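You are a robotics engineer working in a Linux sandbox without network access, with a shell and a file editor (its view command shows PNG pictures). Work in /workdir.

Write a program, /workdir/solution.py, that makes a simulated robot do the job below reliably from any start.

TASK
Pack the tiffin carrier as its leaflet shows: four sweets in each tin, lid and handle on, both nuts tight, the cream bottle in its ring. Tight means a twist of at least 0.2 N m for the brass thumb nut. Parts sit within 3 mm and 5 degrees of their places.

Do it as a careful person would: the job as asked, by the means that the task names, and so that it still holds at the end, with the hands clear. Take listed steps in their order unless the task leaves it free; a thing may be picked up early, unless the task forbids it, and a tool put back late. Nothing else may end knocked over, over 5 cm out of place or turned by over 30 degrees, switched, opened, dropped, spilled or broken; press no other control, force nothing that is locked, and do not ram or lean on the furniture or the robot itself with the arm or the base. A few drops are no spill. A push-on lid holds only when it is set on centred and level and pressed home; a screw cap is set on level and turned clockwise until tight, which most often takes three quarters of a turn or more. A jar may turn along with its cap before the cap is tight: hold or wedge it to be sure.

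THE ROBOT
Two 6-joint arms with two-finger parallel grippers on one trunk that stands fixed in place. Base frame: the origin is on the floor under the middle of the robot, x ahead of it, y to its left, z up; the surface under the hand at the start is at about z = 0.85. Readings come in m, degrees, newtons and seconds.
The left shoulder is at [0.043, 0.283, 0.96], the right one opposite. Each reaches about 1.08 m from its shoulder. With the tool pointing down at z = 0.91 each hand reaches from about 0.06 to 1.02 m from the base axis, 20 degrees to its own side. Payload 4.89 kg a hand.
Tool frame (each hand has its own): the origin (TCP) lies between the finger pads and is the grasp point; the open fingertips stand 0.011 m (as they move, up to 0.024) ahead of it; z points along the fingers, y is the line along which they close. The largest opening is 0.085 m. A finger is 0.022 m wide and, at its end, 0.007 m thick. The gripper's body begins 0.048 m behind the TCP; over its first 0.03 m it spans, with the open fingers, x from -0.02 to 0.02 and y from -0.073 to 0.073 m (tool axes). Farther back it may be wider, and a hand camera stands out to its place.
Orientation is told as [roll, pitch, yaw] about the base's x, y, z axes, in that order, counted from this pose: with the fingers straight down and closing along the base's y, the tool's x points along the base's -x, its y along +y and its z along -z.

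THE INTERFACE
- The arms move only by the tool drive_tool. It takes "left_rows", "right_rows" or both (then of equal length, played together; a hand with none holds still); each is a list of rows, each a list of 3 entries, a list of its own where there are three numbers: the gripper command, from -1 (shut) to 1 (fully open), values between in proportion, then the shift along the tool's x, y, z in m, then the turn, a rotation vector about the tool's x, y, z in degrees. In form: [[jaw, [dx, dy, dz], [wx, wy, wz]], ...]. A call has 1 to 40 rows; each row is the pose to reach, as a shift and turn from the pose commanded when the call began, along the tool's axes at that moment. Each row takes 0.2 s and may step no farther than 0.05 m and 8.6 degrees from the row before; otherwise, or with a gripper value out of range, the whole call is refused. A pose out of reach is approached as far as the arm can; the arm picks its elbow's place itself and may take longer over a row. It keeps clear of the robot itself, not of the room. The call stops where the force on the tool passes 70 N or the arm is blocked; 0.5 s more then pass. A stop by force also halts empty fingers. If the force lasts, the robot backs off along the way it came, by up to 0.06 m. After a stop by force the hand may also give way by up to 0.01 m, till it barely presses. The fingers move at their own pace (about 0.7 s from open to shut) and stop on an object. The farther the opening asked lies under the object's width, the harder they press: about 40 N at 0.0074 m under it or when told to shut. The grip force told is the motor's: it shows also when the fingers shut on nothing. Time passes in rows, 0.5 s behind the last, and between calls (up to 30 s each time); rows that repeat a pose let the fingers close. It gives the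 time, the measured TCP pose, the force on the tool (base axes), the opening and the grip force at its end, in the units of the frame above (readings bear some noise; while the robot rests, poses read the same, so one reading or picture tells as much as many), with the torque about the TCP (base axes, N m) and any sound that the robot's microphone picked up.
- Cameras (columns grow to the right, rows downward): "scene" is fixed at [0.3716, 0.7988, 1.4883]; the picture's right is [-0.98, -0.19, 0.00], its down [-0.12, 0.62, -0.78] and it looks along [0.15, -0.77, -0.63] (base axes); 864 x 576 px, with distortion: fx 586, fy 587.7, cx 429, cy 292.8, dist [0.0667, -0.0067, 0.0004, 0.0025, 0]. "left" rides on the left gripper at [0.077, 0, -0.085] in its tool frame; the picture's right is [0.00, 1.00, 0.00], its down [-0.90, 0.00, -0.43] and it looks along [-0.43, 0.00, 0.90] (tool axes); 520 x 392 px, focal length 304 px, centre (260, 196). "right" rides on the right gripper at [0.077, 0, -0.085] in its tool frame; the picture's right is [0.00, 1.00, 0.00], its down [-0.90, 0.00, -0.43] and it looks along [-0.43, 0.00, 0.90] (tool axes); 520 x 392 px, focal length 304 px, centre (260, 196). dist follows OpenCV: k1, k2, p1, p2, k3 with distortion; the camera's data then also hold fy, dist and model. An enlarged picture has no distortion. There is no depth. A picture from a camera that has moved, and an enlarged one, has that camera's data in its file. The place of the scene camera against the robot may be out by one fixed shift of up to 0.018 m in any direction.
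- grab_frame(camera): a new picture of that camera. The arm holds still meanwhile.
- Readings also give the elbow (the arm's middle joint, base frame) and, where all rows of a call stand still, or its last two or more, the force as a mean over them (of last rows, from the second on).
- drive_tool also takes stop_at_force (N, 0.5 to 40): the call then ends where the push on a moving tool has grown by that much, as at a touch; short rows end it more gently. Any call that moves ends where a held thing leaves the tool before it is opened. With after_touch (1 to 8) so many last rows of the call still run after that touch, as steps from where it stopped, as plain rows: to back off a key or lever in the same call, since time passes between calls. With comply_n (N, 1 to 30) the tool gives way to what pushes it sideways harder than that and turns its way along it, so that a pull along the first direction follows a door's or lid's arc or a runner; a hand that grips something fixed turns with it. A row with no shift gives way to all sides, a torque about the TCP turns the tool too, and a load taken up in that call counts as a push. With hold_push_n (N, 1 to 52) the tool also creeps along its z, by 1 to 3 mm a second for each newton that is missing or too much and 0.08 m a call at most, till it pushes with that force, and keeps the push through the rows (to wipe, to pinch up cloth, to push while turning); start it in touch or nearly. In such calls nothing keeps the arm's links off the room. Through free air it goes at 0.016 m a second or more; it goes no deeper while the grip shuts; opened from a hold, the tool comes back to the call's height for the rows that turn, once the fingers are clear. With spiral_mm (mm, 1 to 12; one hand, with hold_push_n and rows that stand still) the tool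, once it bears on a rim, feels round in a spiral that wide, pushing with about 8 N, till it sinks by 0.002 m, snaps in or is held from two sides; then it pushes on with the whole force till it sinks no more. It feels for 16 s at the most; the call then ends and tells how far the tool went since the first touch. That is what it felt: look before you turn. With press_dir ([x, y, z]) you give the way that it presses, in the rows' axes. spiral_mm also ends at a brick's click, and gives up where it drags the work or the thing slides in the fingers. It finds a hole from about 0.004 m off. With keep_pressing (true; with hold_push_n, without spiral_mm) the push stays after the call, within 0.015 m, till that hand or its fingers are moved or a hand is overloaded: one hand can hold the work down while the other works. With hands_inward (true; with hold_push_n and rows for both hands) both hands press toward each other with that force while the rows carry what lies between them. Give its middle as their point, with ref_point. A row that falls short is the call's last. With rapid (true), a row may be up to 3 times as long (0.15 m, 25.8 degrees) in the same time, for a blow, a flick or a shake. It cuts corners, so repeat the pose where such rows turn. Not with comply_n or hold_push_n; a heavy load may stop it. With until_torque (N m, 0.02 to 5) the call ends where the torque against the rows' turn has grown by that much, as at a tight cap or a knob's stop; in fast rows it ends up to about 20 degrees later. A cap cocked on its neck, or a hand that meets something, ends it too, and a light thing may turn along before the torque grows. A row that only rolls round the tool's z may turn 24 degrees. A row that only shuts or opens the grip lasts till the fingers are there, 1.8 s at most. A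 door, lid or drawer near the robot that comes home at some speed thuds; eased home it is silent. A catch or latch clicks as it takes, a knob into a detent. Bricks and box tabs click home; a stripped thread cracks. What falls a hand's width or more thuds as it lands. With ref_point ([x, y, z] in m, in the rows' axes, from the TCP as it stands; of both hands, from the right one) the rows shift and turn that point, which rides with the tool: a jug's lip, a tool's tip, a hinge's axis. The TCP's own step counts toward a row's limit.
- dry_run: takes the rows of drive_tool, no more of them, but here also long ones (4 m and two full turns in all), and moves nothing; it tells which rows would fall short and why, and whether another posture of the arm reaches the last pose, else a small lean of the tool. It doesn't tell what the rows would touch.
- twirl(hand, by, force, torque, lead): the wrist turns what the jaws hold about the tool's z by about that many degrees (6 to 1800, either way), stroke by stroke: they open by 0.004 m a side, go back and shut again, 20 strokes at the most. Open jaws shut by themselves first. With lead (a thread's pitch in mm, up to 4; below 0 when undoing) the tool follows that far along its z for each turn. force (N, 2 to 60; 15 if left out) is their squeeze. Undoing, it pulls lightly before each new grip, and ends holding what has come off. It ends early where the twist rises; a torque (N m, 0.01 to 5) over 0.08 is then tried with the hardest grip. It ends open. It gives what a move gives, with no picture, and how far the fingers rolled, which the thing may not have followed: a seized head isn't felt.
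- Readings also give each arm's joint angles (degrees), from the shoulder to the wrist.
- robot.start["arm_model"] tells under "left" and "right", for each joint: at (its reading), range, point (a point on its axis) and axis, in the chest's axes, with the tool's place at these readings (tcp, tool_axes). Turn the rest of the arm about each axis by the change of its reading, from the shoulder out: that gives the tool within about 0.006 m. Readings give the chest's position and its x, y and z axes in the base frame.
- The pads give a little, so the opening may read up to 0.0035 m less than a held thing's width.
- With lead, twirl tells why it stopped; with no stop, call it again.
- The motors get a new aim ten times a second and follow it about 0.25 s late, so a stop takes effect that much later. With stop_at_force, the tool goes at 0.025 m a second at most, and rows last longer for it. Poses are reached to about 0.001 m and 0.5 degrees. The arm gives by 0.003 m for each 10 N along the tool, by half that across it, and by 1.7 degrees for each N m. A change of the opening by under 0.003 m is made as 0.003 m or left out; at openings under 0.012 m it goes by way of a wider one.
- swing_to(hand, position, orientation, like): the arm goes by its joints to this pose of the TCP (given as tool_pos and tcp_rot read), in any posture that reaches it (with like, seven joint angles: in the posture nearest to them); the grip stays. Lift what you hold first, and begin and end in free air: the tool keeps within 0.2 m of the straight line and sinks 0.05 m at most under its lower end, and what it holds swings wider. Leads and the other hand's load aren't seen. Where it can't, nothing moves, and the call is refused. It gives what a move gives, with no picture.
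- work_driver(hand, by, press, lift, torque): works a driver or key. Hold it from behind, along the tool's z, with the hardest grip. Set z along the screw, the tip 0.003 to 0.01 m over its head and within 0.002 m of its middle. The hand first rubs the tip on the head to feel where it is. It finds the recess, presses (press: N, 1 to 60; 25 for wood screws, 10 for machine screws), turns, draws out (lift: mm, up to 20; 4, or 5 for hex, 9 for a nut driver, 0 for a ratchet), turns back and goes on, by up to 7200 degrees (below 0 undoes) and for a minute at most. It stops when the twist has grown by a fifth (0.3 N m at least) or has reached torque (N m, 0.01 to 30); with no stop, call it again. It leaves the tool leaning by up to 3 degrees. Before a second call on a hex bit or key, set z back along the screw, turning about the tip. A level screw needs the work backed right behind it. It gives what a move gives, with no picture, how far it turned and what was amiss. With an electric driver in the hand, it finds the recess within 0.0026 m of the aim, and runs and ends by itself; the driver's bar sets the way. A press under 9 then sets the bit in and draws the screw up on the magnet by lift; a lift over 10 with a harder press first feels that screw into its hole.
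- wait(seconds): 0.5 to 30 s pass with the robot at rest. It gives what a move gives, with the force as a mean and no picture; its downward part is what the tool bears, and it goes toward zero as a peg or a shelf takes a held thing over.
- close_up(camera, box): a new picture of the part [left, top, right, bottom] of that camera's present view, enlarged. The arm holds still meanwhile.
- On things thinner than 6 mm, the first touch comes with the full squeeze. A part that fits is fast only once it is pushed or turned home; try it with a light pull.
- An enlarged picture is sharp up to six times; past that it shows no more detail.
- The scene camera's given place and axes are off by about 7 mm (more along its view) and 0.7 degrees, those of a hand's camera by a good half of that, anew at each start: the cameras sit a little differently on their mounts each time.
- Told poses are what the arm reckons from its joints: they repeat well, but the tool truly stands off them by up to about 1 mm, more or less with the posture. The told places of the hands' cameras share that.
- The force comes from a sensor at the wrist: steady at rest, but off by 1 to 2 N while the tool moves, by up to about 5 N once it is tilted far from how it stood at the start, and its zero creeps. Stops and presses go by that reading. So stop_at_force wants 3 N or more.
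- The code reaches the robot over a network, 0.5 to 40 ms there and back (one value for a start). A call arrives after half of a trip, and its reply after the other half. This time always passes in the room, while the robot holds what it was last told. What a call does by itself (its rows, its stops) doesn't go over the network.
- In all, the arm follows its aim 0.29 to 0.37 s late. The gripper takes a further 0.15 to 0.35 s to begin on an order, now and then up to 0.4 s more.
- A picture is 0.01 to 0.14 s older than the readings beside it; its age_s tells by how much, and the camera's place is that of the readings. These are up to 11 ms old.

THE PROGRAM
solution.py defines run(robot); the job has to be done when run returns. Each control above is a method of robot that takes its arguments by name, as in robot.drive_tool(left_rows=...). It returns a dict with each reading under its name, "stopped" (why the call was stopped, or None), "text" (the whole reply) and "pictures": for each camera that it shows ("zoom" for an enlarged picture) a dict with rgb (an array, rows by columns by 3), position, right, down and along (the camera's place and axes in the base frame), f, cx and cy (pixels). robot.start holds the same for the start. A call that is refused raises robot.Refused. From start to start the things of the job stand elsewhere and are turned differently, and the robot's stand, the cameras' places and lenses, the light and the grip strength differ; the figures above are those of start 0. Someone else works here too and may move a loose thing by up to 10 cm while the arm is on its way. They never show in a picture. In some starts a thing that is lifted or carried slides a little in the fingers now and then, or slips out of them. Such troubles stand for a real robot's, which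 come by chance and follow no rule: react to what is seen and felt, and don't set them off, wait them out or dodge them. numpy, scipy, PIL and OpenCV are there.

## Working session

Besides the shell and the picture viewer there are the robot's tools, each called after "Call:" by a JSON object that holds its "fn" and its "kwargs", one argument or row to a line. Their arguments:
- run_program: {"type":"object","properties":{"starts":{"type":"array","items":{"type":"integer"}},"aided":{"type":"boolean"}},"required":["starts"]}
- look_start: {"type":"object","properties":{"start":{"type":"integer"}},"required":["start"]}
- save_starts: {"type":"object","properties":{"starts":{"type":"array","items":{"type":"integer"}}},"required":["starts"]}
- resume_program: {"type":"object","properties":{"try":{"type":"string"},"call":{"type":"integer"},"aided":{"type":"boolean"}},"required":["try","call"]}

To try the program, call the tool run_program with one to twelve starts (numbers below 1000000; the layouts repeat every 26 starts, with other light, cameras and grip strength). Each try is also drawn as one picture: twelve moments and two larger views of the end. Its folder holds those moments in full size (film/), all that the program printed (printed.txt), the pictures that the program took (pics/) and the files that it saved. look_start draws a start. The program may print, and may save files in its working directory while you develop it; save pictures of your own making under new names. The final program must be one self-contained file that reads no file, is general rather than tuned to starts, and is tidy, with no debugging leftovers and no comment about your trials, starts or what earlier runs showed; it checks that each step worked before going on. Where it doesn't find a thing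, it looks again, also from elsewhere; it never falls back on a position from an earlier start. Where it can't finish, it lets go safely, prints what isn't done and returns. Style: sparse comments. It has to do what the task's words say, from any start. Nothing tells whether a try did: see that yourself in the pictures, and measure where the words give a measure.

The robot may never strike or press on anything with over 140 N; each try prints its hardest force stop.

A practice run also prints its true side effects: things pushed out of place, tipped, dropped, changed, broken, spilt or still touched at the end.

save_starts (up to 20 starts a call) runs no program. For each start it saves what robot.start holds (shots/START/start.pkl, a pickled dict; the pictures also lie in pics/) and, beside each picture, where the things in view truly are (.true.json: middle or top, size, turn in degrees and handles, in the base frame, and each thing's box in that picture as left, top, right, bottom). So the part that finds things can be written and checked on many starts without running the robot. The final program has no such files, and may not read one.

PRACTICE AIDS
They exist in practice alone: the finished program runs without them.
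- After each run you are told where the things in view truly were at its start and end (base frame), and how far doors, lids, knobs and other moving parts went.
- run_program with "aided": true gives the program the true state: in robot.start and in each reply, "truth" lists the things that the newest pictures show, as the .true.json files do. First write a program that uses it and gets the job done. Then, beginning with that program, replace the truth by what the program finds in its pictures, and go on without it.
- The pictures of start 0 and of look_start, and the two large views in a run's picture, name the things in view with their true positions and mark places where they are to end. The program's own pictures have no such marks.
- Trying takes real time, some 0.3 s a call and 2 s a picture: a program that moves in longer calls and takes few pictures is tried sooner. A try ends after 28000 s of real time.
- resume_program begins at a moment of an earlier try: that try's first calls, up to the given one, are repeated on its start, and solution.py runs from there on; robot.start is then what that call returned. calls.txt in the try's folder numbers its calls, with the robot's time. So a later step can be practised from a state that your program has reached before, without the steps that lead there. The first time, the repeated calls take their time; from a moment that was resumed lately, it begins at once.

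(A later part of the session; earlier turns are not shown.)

Call:
{"fn": "run_program", "kwargs": {
  "starts": [261,263,270,275,279,282,283,285]
}}

```text
start 261: the program ran to its end; ended at 1975 s after 1303 calls; force stops 0; side effects: none; picture: runs/047_start261/film.png
truly, at the start (base frame, m): tiffin frame middle [0.541, -0.02, 0.945], turned -90.0 degrees; green tiffin tin middle [0.633, 0.378, 0.882], turned 12.0 degrees; coconut pudding middle [0.626, -0.362, 0.868], turned -100.0 degrees; coconut pudding middle [0.506, -0.223, 0.868], turned 75.0 degrees; coconut pudding middle [0.448, -0.149, 0.868], turned 141.0 degrees; coconut pudding middle [0.517, -0.165, 0.868], turned 141.0 degrees; yellow tiffin tin middle [0.57, 0.155, 0.882], turned 0.0 degrees; golden yolk sweet middle [0.546, -0.449, 0.865], turned 4.0 degrees; golden yolk sweet middle [0.581, -0.297, 0.871], turned 107.0 degrees; golden yolk sweet middle [0.581, -0.231, 0.871], turned 124.0 degrees; golden yolk sweet middle [0.581, -0.165, 0.871], turned 141.0 degrees; pink tiffin tin middle [0.368, -0.321, 0.882], turned 87.0 degrees; flower dumpling middle [0.476, -0.308, 0.871], turned 96.0 degrees; flower dumpling middle [0.71, -0.294, 0.863], turned -78.0 degrees; flower dumpling middle [0.682, -0.231, 0.867], turned 150.0 degrees; flower dumpling middle [0.689, -0.139, 0.865], turned -112.0 degrees
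truly, at the end (base frame, m): tiffin frame middle [0.54, -0.021, 0.945], turned -90.0 degrees; green tiffin tin middle [0.564, -0.022, 0.888], turned 90.0 degrees; yellow tiffin tin middle [0.564, -0.022, 0.932], turned -91.0 degrees; pink tiffin tin middle [0.564, -0.021, 0.976], turned -90.0 degrees; flower dumpling middle [0.54, -0.045, 0.973], turned -124.0 degrees; blue tiffin lid middle [0.565, -0.021, 1.004], turned -90.0 degrees; tiffin handle middle [0.565, -0.021, 1.033], turned -91.0 degrees; little cream bottle middle [0.473, -0.02, 0.901], turned -122.0 degrees; brass thumb nut middle [0.565, 0.054, 1.03], turned 88.0 degrees; brass thumb nut middle [0.564, -0.096, 1.03], turned -130.0 degrees; cookie can lid middle [0.62, 0.65, 0.952], turned 90.0 degrees; empty cookie can middle [0.62, 0.54, 0.9], turned 90.0 degrees; cookie can lid middle [0.615, 0.435, 0.852], turned 90.0 degrees; cashew cookie middle [0.62, 0.65, 0.893], turned 90.0 degrees; full cookie can middle [0.62, 0.65, 0.9], turned 90.0 degrees; cashew cookie middle [0.62, 0.65, 0.884], turned 90.0 degrees
Looking again: the flower dumpling has slipped
The carrier is packed.

start 263: the program ran to its end; ended at 1808 s after 1145 calls; force stops 0; side effects: none; picture: runs/047_start263/film.png
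truly, at the start (base frame, m): tiffin frame middle [0.691, -0.02, 0.945], turned -90.0 degrees; green tiffin tin middle [0.795, 0.352, 0.882], turned -48.0 degrees; coconut pudding middle [0.675, -0.308, 0.868], turned 161.0 degrees; coconut pudding middle [0.607, -0.216, 0.868], turned 9.0 degrees; coconut pudding middle [0.481, -0.185, 0.865], turned -26.0 degrees; coconut pudding middle [0.644, -0.144, 0.868], turned 13.0 degrees; yellow tiffin tin middle [0.72, 0.155, 0.882], turned 0.0 degrees; golden yolk sweet middle [0.731, -0.363, 0.871], turned 90.0 degrees; golden yolk sweet middle [0.864, -0.313, 0.863], turned 52.0 degrees; golden yolk sweet middle [0.715, -0.248, 0.871], turned 169.0 degrees; golden yolk sweet middle [0.731, -0.165, 0.871], turned 141.0 degrees; pink tiffin tin middle [0.514, -0.405, 0.882], turned -80.0 degrees; flower dumpling middle [0.795, -0.363, 0.871], turned 90.0 degrees; flower dumpling middle [0.795, -0.297, 0.871], turned 107.0 degrees; flower dumpling middle [0.807, -0.179, 0.871], turned 115.0 degrees; flower dumpling middle [0.843, -0.12, 0.865], turned 98.0 degrees
truly, at the end (base frame, m): tiffin frame middle [0.692, -0.018, 0.945], turned -91.0 degrees; green tiffin tin middle [0.716, -0.018, 0.888], turned -91.0 degrees; yellow tiffin tin middle [0.716, -0.019, 0.932], turned 89.0 degrees; pink tiffin tin middle [0.716, -0.019, 0.976], turned 89.0 degrees; blue tiffin lid middle [0.716, -0.018, 1.004], turned -91.0 degrees; tiffin handle middle [0.716, -0.018, 1.033], turned -91.0 degrees; little cream bottle middle [0.625, -0.017, 0.901], turned -123.0 degrees; brass thumb nut middle [0.717, 0.056, 1.03], turned -84.0 degrees
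The carrier is packed.

start 270: the program ran to its end; ended at 1812 s after 1191 calls; force stops 0; side effects: none; picture: runs/047_start270/film.png
truly, at the start (base frame, m): tiffin frame middle [0.591, -0.02, 0.945], turned -90.0 degrees; green tiffin tin middle [0.692, 0.336, 0.882], turned -106.0 degrees; coconut pudding middle [0.567, -0.363, 0.868], turned 90.0 degrees; coconut pudding middle [0.559, -0.308, 0.868], turned 40.0 degrees; coconut pudding middle [0.392, 0.004, 0.868], turned 125.0 degrees; coconut pudding middle [0.567, -0.165, 0.868], turned 141.0 degrees; yellow tiffin tin middle [0.62, 0.155, 0.882], turned 0.0 degrees; golden yolk sweet middle [0.603, -0.433, 0.867], turned 168.0 degrees; golden yolk sweet middle [0.631, -0.297, 0.871], turned 107.0 degrees; golden yolk sweet middle [0.642, -0.233, 0.871], turned 33.0 degrees; golden yolk sweet middle [0.651, -0.15, 0.871], turned 108.0 degrees; pink tiffin tin middle [0.416, -0.339, 0.882], turned -73.0 degrees; flower dumpling middle [0.676, -0.378, 0.871], turned 54.0 degrees; flower dumpling middle [0.695, -0.297, 0.871], turned 107.0 degrees; flower dumpling middle [0.74, -0.183, 0.865], turned -63.0 degrees; flower dumpling middle [0.739, -0.126, 0.863], turned -88.0 degrees
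truly, at the end (base frame, m): tiffin frame middle [0.59, -0.02, 0.945], turned -93.0 degrees; green tiffin tin middle [0.615, -0.022, 0.888], turned 87.0 degrees; yellow tiffin tin middle [0.614, -0.021, 0.932], turned -93.0 degrees; pink tiffin tin middle [0.613, -0.021, 0.976], turned 87.0 degrees; blue tiffin lid middle [0.615, -0.021, 1.004], turned -93.0 degrees; tiffin handle middle [0.615, -0.021, 1.033], turned -93.0 degrees; little cream bottle middle [0.522, -0.018, 0.901], turned -38.0 degrees; brass thumb nut middle [0.618, 0.054, 1.03], turned -80.0 degrees; brass thumb nut middle [0.61, -0.096, 1.03], turned 134.0 degrees; cookie can lid middle [0.67, 0.65, 0.952], turned 90.0 degrees; empty cookie can middle [0.67, 0.54, 0.9], turned 90.0 degrees; cookie can lid middle [0.665, 0.435, 0.852], turned 90.0 degrees; cashew cookie middle [0.67, 0.65, 0.893], turned 90.0 degrees; full cookie can middle [0.67, 0.65, 0.9], turned 90.0 degrees; cashew cookie middle [0.67, 0.65, 0.884], turned 90.0 degrees; cashew cookie middle [0.67, 0.65, 0.875], turned 90.0 degrees
Looking again: the coconut pudding is no longer there
The carrier is packed.

start 275: the program ran to its end; ended at 2075 s after 1419 calls; force stops 0; side effects: none; picture: runs/047_start275/film.png
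truly, at the start (base frame, m): tiffin frame middle [0.491, -0.07, 0.945], turned -90.0 degrees; green tiffin tin middle [0.53, 0.31, 0.882], turned -66.0 degrees; coconut pudding middle [0.28, -0.188, 0.865], turned 53.0 degrees; coconut pudding middle [0.508, -0.42, 0.868], turned 65.0 degrees; coconut pudding middle [0.462, -0.365, 0.868], turned 177.0 degrees; coconut pudding middle [0.413, -0.252, 0.868], turned -5.0 degrees; yellow tiffin tin middle [0.52, 0.105, 0.882], turned 0.0 degrees; golden yolk sweet middle [0.279, -0.245, 0.867], turned -163.0 degrees; golden yolk sweet middle [0.531, -0.347, 0.871], turned 107.0 degrees; golden yolk sweet middle [0.531, -0.223, 0.871], turned 1.0 degrees; golden yolk sweet middle [0.634, -0.135, 0.867], turned -40.0 degrees; pink tiffin tin middle [0.358, -0.385, 0.882], turned -90.0 degrees; flower dumpling middle [0.632, -0.42, 0.867], turned -18.0 degrees; flower dumpling middle [0.643, -0.34, 0.863], turned -5.0 degrees; flower dumpling middle [0.595, -0.281, 0.871], turned 124.0 degrees; flower dumpling middle [0.595, -0.215, 0.871], turned 141.0 degrees
truly, at the end (base frame, m): tiffin frame middle [0.491, -0.068, 0.945], turned -92.0 degrees; green tiffin tin middle [0.516, -0.069, 0.888], turned -92.0 degrees; yellow tiffin tin middle [0.515, -0.069, 0.932], turned -92.0 degrees; pink tiffin tin middle [0.515, -0.069, 0.976], turned 88.0 degrees; blue tiffin lid middle [0.515, -0.069, 1.004], turned 88.0 degrees; tiffin handle middle [0.515, -0.069, 1.033], turned -91.0 degrees; little cream bottle middle [0.424, -0.066, 0.901], turned -172.0 degrees; brass thumb nut middle [0.517, 0.006, 1.03], turned 102.0 degrees; brass thumb nut middle [0.513, -0.144, 1.03], turned 79.0 degrees; cookie can lid middle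 [0.57, 0.6, 0.952], turned 90.0 degrees; empty cookie can middle [0.57, 0.49, 0.9], turned 90.0 degrees; cashew cookie middle [0.57, 0.6, 0.893], turned 90.0 degrees; full cookie can middle [0.57, 0.6, 0.9], turned 90.0 degrees; cashew cookie middle [0.57, 0.6, 0.884], turned 90.0 degrees; cashew cookie middle [0.57, 0.6, 0.875], turned 90.0 degrees; cookie can lid middle [0.565, 0.385, 0.852], turned 90.0 degrees
Looking again: the golden yolk sweet is no longer there
The carrier is packed.

start 279: the program ran to its end; ended at 1722 s after 1094 calls; force stops 0; side effects: none; picture: runs/047_start279/film.png
truly, at the start (base frame, m): tiffin frame middle [0.591, 0.03, 0.945], turned -90.0 degrees; green tiffin tin middle [0.658, 0.423, 0.882], turned -125.0 degrees; coconut pudding middle [0.432, -0.122, 0.868], turned 64.0 degrees; coconut pudding middle [0.367, -0.064, 0.865], turned 91.0 degrees; coconut pudding middle [0.714, -0.349, 0.868], turned -97.0 degrees; coconut pudding middle [0.498, -0.12, 0.868], turned 172.0 degrees; yellow tiffin tin middle [0.62, 0.205, 0.882], turned 0.0 degrees; golden yolk sweet middle [0.573, -0.26, 0.871], turned -44.0 degrees; golden yolk sweet middle [0.631, -0.247, 0.871], turned 107.0 degrees; golden yolk sweet middle [0.631, -0.181, 0.871], turned 124.0 degrees; golden yolk sweet middle [0.644, -0.108, 0.871], turned -163.0 degrees; pink tiffin tin middle [0.468, -0.362, 0.882], turned -89.0 degrees; flower dumpling middle [0.58, -0.326, 0.871], turned -146.0 degrees; flower dumpling middle [0.748, -0.257, 0.863], turned 152.0 degrees; flower dumpling middle [0.737, -0.152, 0.863], turned -13.0 degrees; flower dumpling middle [0.714, -0.04, 0.871], turned 153.0 degrees
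truly, at the end (base frame, m): tiffin frame middle [0.593, 0.031, 0.945], turned -91.0 degrees; green tiffin tin middle [0.618, 0.031, 0.888], turned 89.0 degrees; yellow tiffin tin middle [0.617, 0.031, 0.932], turned -91.0 degrees; pink tiffin tin middle [0.618, 0.031, 0.976], turned 89.0 degrees; blue tiffin lid middle [0.617, 0.03, 1.004], turned -91.0 degrees; tiffin handle middle [0.617, 0.03, 1.033], turned 89.0 degrees; little cream bottle middle [0.525, 0.033, 0.901], turned -111.0 degrees; brass thumb nut middle [0.616, -0.044, 1.03], turned 136.0 degrees; brass thumb nut middle [0.618, 0.106, 1.03], turned -38.0 degrees; empty cookie can middle [0.67, 0.59, 0.9], turned 90.0 degrees; cookie can lid middle [0.665, 0.485, 0.852], turned 90.0 degrees; cookie can lid middle [0.67, 0.7, 0.952], turned 90.0 degrees; wafer rolls bag middle [0.719, -0.439, 0.863]; cashew cookie middle [0.67, 0.7, 0.893], turned 90.0 degrees; full cookie can middle [0.67, 0.7, 0.9], turned 90.0 degrees; cashew cookie middle [0.67, 0.7, 0.884], turned 90.0 degrees
The carrier is packed.

start 282: the program ran to its end; ended at 1795 s after 1992 calls; force stops 0; side effects: pinto nut1 on the floor; picture: runs/047_start282/film.png
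truly, at the start (base frame, m): tiffin frame middle [0.591, 0.03, 0.945], turned -90.0 degrees; green tiffin tin middle [0.654, 0.4, 0.882], turned -49.0 degrees; coconut pudding middle [0.551, -0.31, 0.868], turned 37.0 degrees; coconut pudding middle [0.561, -0.363, 0.868], turned -5.0 degrees; coconut pudding middle [0.567, -0.181, 0.868], turned 124.0 degrees; coconut pudding middle [0.553, -0.113, 0.868], turned -83.0 degrees; yellow tiffin tin middle [0.62, 0.205, 0.882], turned 0.0 degrees; golden yolk sweet middle [0.631, -0.313, 0.871], turned 90.0 degrees; golden yolk sweet middle [0.631, -0.247, 0.871], turned 107.0 degrees; golden yolk sweet middle [0.631, -0.181, 0.871], turned 124.0 degrees; golden yolk sweet middle [0.669, -0.108, 0.871], turned -29.0 degrees; pink tiffin tin middle [0.418, -0.302, 0.882], turned -65.0 degrees; flower dumpling middle [0.695, -0.313, 0.871], turned 90.0 degrees; flower dumpling middle [0.695, -0.247, 0.871], turned 107.0 degrees; flower dumpling middle [0.695, -0.181, 0.871], turned 124.0 degrees; flower dumpling middle [0.74, -0.104, 0.863], turned 4.0 degrees
truly, at the end (base frame, m): tiffin frame middle [0.591, 0.031, 0.945], turned -90.0 degrees; green tiffin tin middle [0.616, 0.031, 0.888], turned -90.0 degrees; yellow tiffin tin middle [0.615, 0.03, 0.932], turned -90.0 degrees; pink tiffin tin middle [0.616, 0.031, 0.976], turned 90.0 degrees; blue tiffin lid middle [0.616, 0.03, 1.005], turned -90.0 degrees; tiffin handle middle [0.615, 0.03, 1.033], turned -90.0 degrees; little cream bottle middle [0.435, 0.262, 0.895], turned -138.0 degrees; empty cookie can middle [0.67, 0.59, 0.9], turned 90.0 degrees; cookie can lid middle [0.665, 0.485, 0.852], turned 90.0 degrees; cookie can lid middle [0.67, 0.7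, 0.952], turned 90.0 degrees; wafer rolls bag middle [0.719, -0.439, 0.863]; cashew cookie middle [0.67, 0.7, 0.893], turned 90.0 degrees; full cookie can middle [0.67, 0.7, 0.9], turned 90.0 degrees; cashew cookie middle [0.67, 0.7, 0.884], turned 90.0 degrees; cashew cookie middle [0.67, 0.7, 0.875], turned 90.0 degrees
Looking again: the left arm did not arrive (stopped in row 5 (left hand): the held thing left the tool; the commanded pose is now the measured one)
Looking again: the next part was not found where it can be taken
Looking again: the next part was not found where it can be taken
Looking again: the next part was not found where it can be taken
Looking again: the next part was not found where it can be taken
Looking again: the next part was not found where it can be taken
Looking again: the next part was not found where it can be taken
Looking again: the next part was not found where it can be taken

start 283: the program ran to its end; ended at 1610 s after 1063 calls; force stops 0; side effects: none; picture: runs/047_start283/film.png
truly, at the start (base frame, m): tiffin frame middle [0.691, -0.02, 0.945], turned -90.0 degrees; green tiffin tin middle [0.776, 0.368, 0.882], turned 142.0 degrees; coconut pudding middle [0.709, -0.419, 0.868], turned 163.0 degrees; coconut pudding middle [0.654, -0.397, 0.868], turned 85.0 degrees; coconut pudding middle [0.493, -0.217, 0.868], turned -171.0 degrees; coconut pudding middle [0.563, -0.005, 0.868], turned 80.0 degrees; yellow tiffin tin middle [0.72, 0.155, 0.882], turned 0.0 degrees; golden yolk sweet middle [0.731, -0.363, 0.871], turned 90.0 degrees; golden yolk sweet middle [0.731, -0.297, 0.871], turned 107.0 degrees; golden yolk sweet middle [0.731, -0.231, 0.871], turned 124.0 degrees; golden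 yolk sweet middle [0.731, -0.165, 0.871], turned 141.0 degrees; pink tiffin tin middle [0.558, -0.335, 0.882], turned -90.0 degrees; flower dumpling middle [0.798, -0.402, 0.871], turned -153.0 degrees; flower dumpling middle [0.795, -0.297, 0.871], turned 107.0 degrees; flower dumpling middle [0.795, -0.231, 0.871], turned 124.0 degrees; flower dumpling middle [0.831, -0.17, 0.867], turned -82.0 degrees
truly, at the end (base frame, m): tiffin frame middle [0.692, -0.017, 0.945], turned -92.0 degrees; green tiffin tin middle [0.716, -0.018, 0.888], turned 88.0 degrees; yellow tiffin tin middle [0.716, -0.018, 0.932], turned 88.0 degrees; pink tiffin tin middle [0.716, -0.019, 0.976], turned 88.0 degrees; blue tiffin lid middle [0.716, -0.019, 1.004], turned 87.0 degrees; little cream bottle middle [0.624, -0.015, 0.901], turned 51.0 degrees; brass thumb nut middle [0.718, 0.057, 1.03], turned -172.0 degrees; brass thumb nut middle [0.713, -0.093, 1.03], turned -62.0 degrees
The carrier is packed.

start 285: the program ran to its end; ended at 1651 s after 1027 calls; force stops 0; side effects: none; picture: runs/047_start285/film.png
truly, at the start (base frame, m): tiffin frame middle [0.64, 0.023, 0.945], turned -90.0 degrees; green tiffin tin middle [0.746, 0.394, 0.882], turned 69.0 degrees; coconut pudding middle [0.611, -0.163, 0.868], turned -10.0 degrees; coconut pudding middle [0.542, -0.169, 0.868], turned 62.0 degrees; coconut pudding middle [0.53, -0.112, 0.868], turned -70.0 degrees; coconut pudding middle [0.606, -0.272, 0.868], turned -10.0 degrees; yellow tiffin tin middle [0.669, 0.198, 0.882], turned 0.0 degrees; golden yolk sweet middle [0.755, -0.361, 0.871], turned 65.0 degrees; golden yolk sweet middle [0.679, -0.254, 0.871], turned 107.0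 degrees; golden yolk sweet middle [0.758, -0.132, 0.871], turned 150.0 degrees; golden yolk sweet middle [0.68, -0.122, 0.871], turned 141.0 degrees; pink tiffin tin middle [0.506, -0.292, 0.882], turned -90.0 degrees; flower dumpling middle [0.621, -0.375, 0.871], turned -63.0 degrees; flower dumpling middle [0.743, -0.254, 0.871], turned 107.0 degrees; flower dumpling middle [0.789, -0.051, 0.863], turned -13.0 degrees; flower dumpling middle [0.75, -0.192, 0.871], turned 92.0 degrees
truly, at the end (base frame, m): tiffin frame middle [0.64, 0.024, 0.945], turned -93.0 degrees; green tiffin tin middle [0.663, 0.022, 0.888], turned -93.0 degrees; yellow tiffin tin middle [0.664, 0.023, 0.932], turned 88.0 degrees; pink tiffin tin middle [0.664, 0.022, 0.976], turned 87.0 degrees; blue tiffin lid middle [0.663, 0.023, 1.004], turned -92.0 degrees; tiffin handle middle [0.663, 0.022, 1.033], turned -93.0 degrees; little cream bottle middle [0.572, 0.026, 0.901], turned -94.0 degrees; brass thumb nut middle [0.667, 0.097, 1.03], turned 151.0 degrees; brass thumb nut middle [0.66, -0.053, 1.03], turned -12.0 degrees; empty cookie can middle [0.72, 0.59, 0.9], turned 90.0 degrees; cookie can lid middle [0.715, 0.478, 0.852], turned 90.0 degrees; cookie can lid middle [0.72, 0.7, 0.952], turned 90.0 degrees
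The carrier is packed.
```

```bash
cd /workdir; grep -n -m1 -B22 -A14 "TROUBLE" runs/047_start282/log.txt | cut -c1-200; echo; sed -n '/TROUBLE/,$p' runs/047_start282/log.txt | grep -E "survey|seek|STEP|identify inspect" | cut -c1-170 | head -30
```

```text
555-[795 872]  fit measure (615.2 29.7 858.0 t0.0 y90.0) moved [ 0.1 -0.2  0. ] 0.1 share 0.86
556-[797 874]  guess load_seen thumb nut (615.4 104.8 1068.3 t0.1 y0.0) moved [ 0.1 -0.1 -0.2] score 0.46 
557-[797 874] regard_load thumb nut (0.3 -0.0 17.1 t179.9 y130.0) w 26.3 sq 26.9 cpu 0.0
558-[798 874]  fit put_nut (615.4 29.7 858.0 t0.0 y90.0) moved [ 0.2 -0.  -0. ] 0.0 share 0.93
559-[800 878] touch left True left [-0.4  0.6  5.2] F [0.2 0.4 0.2] T [-0.07  0.02  0.01] cpu 0.0
560-[801 941] twirl 1700 0.1 rolled 1020.0 strokes 7 None []
561-[802 993] twirl 680.0 0.1 rolled 680.0 strokes 5 None []
562-[803 994] grip left asked 43.0 width 42.8 squeeze 0.2 cpu 0.0
563-[810 1004]  fit measure (615.2 30.6 1003.5 t0.7 y89.9) moved [-0.1  0.7  0.2] 0.4 share 0.78
564-[810 1004]  fit measure (615.3 30.6 858.0 t0.0 y89.6) moved [ 0.1  0.2 -0. ] 0.0 share 0.92
565-[810 1004]  guess check_nuts thumb nut (615.3 105.7 1030.6 t0.1 y89.6) moved [-0.5  0.1  0.2] score 0.56 
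566-[810 1004]  guess check_nuts thumb nut (614.6 -44.7 1025.8 t0.0 y89.6) moved [-0.2 -0.4 -4.6] score -0.00 
567-[810 1004] === STEP thumb nut
568-[818 1012]  fit measure (615.2 30.4 1003.2 t0.8 y89.9) moved [-0.  -0.2 -0.3] 0.1 share 0.77
569-[818 1012]  fit measure (615.3 30.5 858.0 t0.0 y89.6) moved [0. 0. 0.] 0.0 share 0.93
570-[827 1018]  identify inspect thumb nut (379.8 132.6 862.8 t41.8 y2.1) score 0.57 
571-[831 1018] seek left thumb nut (379.8 132.6 862.8 t41.8 y2.1) hold [370. 133. 879.] yaw -1 lean [ -1. -30.   0.] cpu 10.1
572-[833 1028]  guess close_in thumb nut (379.2 132.4 862.7 t41.8 y2.1) moved [-0.6 -0.2 -0.1] score 0.48 
573-[834 1030] touch left False left [-0.5  0.6  0.5] F [0.1 1.5 0.7] T [-0.18  0.07 -0.09] cpu 0.0
574-[835 1032] grip left asked 19.5 width 26.6 squeeze 34.3 cpu 0.0
575-[836 1032]  guess load_seen thumb nut (379.4 132.8 862.5 t41.8 y2.1) moved [ 0.2 -0.2 -0.3] score 0.41 
576-[837 1034] drive_tool stopped: stopped in row 5 (left hand): the held thing left the tool; the commanded pose is now the measured one | 
577:[837 1034] TROUBLE -> the left arm did not arrive (stopped in row 5 (left hand): the held thing left the tool; the commanded pose is now the measured one)
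578-[927 1054]  fit find (614.5 31.0 1004.4 t0.8 y89.9) moved [-0. -0.  0.] 0.1 share 0.74
579-[927 1054]  identify find_small cream bottle (434.9 262.2 895.1 t0.0 y0.0) score 0.60 
580-[927 1054]  identify find_small golden yolk sweet (751.6 -474.9 865.2 t86.3 y31.0) score 0.16 
581-[927 1054]  identify find_small golden yolk sweet (752.0 -399.9 865.8 t90.8 y2.7) score 0.16 
582-[927 1054]  identify find_small cream bottle (434.9 262.2 895.1 t0.0 y0.0) score 0.59 
583-[927 1054]  identify find_small golden yolk sweet (691.6 -476.3 866.3 t83.7 y1.5) score 0.19 
584-[927 1054]  identify find_small golden yolk sweet (328.7 512.1 866.0 t86.9 y0.5) score 0.21 
585-[927 1054]  identify find_small golden yolk sweet (335.9 532.2 866.1 t85.5 y0.1) score 0.16 
586-[927 1054]  identify find_small cream bottle (782.9 -99.6 867.5 t85.7 y-0.7) score 0.23 
587-[927 1054]  identify find_small golden yolk sweet (403.4 -339.5 870.9 t0.1 y-0.0) score 0.17 
588-[927 1054]  identify find_small cream bottle (784.3 169.4 867.7 t88.8 y0.2) score 0.24 
589-[927 1054] survey gol 21/87 | cre 60 24/89 23/86 cpu 19.0
590-[934 1078]  fit measure (614.2 30.9 1004.0 t1.0 y90.0) moved [-0.3 -0.1  0.8] 0.3 share 0.81
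591-[934 1078]  fit measure (614.4 30.8 858.0 t0.0 y89.8) moved [ 0.  -0.2  0. ] 0.0 share 0.90

[927 1054] survey gol 21/87 | cre 60 24/89 23/86 cpu 19.0
[934 1078] === STEP thumb nut
[943 1091]  identify inspect golden yolk sweet (782.3 164.9 865.7 t83.2 y1.1) score 0.19 
[952 1103]  identify inspect golden yolk sweet (782.9 -103.4 866.1 t87.6 y-0.2) score 0.14 
[963 1113]  identify inspect thumb nut (324.3 500.0 864.2 t85.1 y60.2) score 0.08 
[970 1122]  identify inspect golden yolk sweet (691.2 -477.8 865.8 t86.6 y0.9) score 0.13 
[979 1129]  identify inspect golden yolk sweet (402.8 -352.2 863.0 t0.0 y-0.0) score 0.19 
[986 1138]  identify inspect golden yolk sweet (751.4 -476.2 865.5 t91.7 y-0.3) score 0.09 
[986 1138] trouble in seek the next part was not found where it can be taken
[1077 1160] survey gol 28/79 20/22 | thu  | cre 71 29/84 cpu 14.8
[1083 1180] === STEP thumb nut
[1091 1187]  identify inspect golden yolk sweet (782.4 164.3 866.8 t85.6 y-0.4) score 0.15 
[1099 1200]  identify inspect golden yolk sweet (698.6 -375.7 866.2 t86.8 y0.6) score 0.12 
[1108 1208]  identify inspect golden yolk sweet (784.5 55.2 866.5 t87.8 y1.0) score 0.16 
[1117 1218]  identify inspect golden yolk sweet (400.7 418.1 870.9 t0.0 y-0.0) score 0.15 
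[1127 1225]  identify inspect golden yolk sweet (400.4 -357.5 870.9 t0.0 y-0.0) score 0.15 
[1134 1236]  identify inspect golden yolk sweet (792.9 -366.8 866.3 t82.2 y-0.0) score 0.11 
[1134 1236] trouble in seek the next part was not found where it can be taken
[1223 1258] survey gol 23/84 23 21 20/83 20/91 | cre 57 28/91 cpu 23.9
[1229 1287] === STEP thumb nut
[1237 1295]  identify inspect golden yolk sweet (782.4 158.6 866.2 t83.7 y0.3) score 0.19 
[1244 1308]  identify inspect golden yolk sweet (706.4 -381.8 865.1 t90.7 y-1.1) score 0.11 
[1254 1317]  identify inspect golden yolk sweet (400.7 418.2 870.9 t0.0 y-0.0) score 0.15 
[1266 1324]  identify inspect golden yolk sweet (400.1 -357.0 870.8 t0.0 y-0.0) score 0.16 
[1274 1341]  identify inspect golden yolk sweet (784.1 -135.8 866.2 t87.5 y1.6) score 0.14 
[1280 1350]  identify inspect golden yolk sweet (690.8 -400.7 866.3 t90.7 y-3.6) score 0.13 
[1280 1350] trouble in seek the next part was not found where it can be taken
[1370 1372] survey gol 21/86 | cre 60 24/89 22/86 cpu 24.1
[1376 1401] === STEP thumb nut
[1384 1409]  identify inspect golden yolk sweet (782.5 164.6 865.4 t83.4 y-0.1) score 0.19 
```

```bash
cd /workdir; grep -m1 -B26 "TROUBLE" runs/047_start261/log.txt | cut -c1-200;  sed -n '/TROUBLE/,$p' runs/047_start261/log.txt | grep -E "survey|seek|set_aside" | cut -c1-170 | head -5
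```

```text
[725 874]  guess check_sweets flower dumpling (588.0 -47.3 972.9 t1.8 y89.9) moved [ 0.  -1.4 -0.8] score 0.56 
[725 874]  guess check_sweets flower dumpling (537.6 3.2 971.7 t3.3 y89.8) moved [-1.4  0.  -2. ] score 0.56 
[725 874] === STEP flower dumpling
[732 886]  identify inspect flower dumpling (687.0 -140.1 866.8 t84.1 y-3.5) score 0.46 
[732 886] seek right flower dumpling (687.0 -140.1 866.8 t84.1 y-3.5) hold [ 694. -140.  881.] yaw 2 lean [-0. 10.  0.] cpu 6.6
[734 893]  guess close_in flower dumpling (686.8 -137.7 866.8 t84.1 y-3.5) moved [-0.2  2.4  0. ] score 0.43 
[736 896] touch right False left [-0.1  0.6 -0.2] F [0.2 0.1 1.2] T [-0.02  0.   -0.03] cpu 0.0
[737 897] grip right asked 35.1 width 35.6 squeeze 0.1 cpu 0.0
[738 899] grip right asked 31.6 width 32.1 squeeze 0.4 cpu 0.0
[741 902] felt 0.42 cpu 0.0
[742 904] grip right asked 35.1 width 34.8 squeeze 0.0 cpu 0.0
[743 905] grip right asked 31.6 width 32.1 squeeze 0.1 cpu 0.0
[743 905] felt 0.10 cpu 0.0
[744 907] grip right asked 35.0 width 34.8 squeeze 0.1 cpu 0.0
[745 908] grip right asked 31.5 width 32.1 squeeze 0.0 cpu 0.0
[745 908] felt 0.00 cpu 0.0
[746 910] grip right asked 34.9 width 34.8 squeeze 0.1 cpu 0.0
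[747 911] grip right asked 31.4 width 32.1 squeeze 0.0 cpu 0.0
[747 911] felt 0.00 cpu 0.0
[748 913] grip right asked 34.7 width 34.8 squeeze 0.1 cpu 0.0
[749 914] grip right asked 31.2 width 31.3 squeeze 0.5 cpu 0.0
[752 918] felt 0.57 cpu 0.0
[752 918] pinch_gently flo ask 31.2 cpu 0.0
[753 918]  guess load_seen flower dumpling (686.9 -137.0 866.7 t84.1 y-3.5) moved [-0.   0.1 -0.3] score 0.35 
[755 919]  guess load_seen flower dumpling (685.7 -138.5 920.4 t84.1 y-3.5) moved [-1.3 -0.2 -6.8] score 0.14 
[755 919] trouble in regard_load the flower dumpling has slipped
[755 919] TROUBLE -> the flower dumpling has slipped
[760 935] set_aside (490.1 100.3 873.4 t86.2 y90.8) cpu 3.9
[853 959] survey coc  | gol  | flo 33/83 | thu 63/47 61 | cre 70 23/86 20 20/90 | lid 100 | han 100 cpu 30.0
[870 996] seek left flower dumpling (489.3 99.8 873.6 t84.0 y2.7) hold [489. 110. 887.] yaw -87 lean [-20.  -1.   0.] cpu 6.1
[900 1046] set_aside (470.6 -119.8 871.4 t15.3 y-89.8) cpu 2.3
[910 1060] seek right flower dumpling (474.1 -118.2 870.6 t0.1 y-0.0) hold [ 474. -118.  890.] yaw 10 lean [0. 0. 0.] cpu 2.7
```

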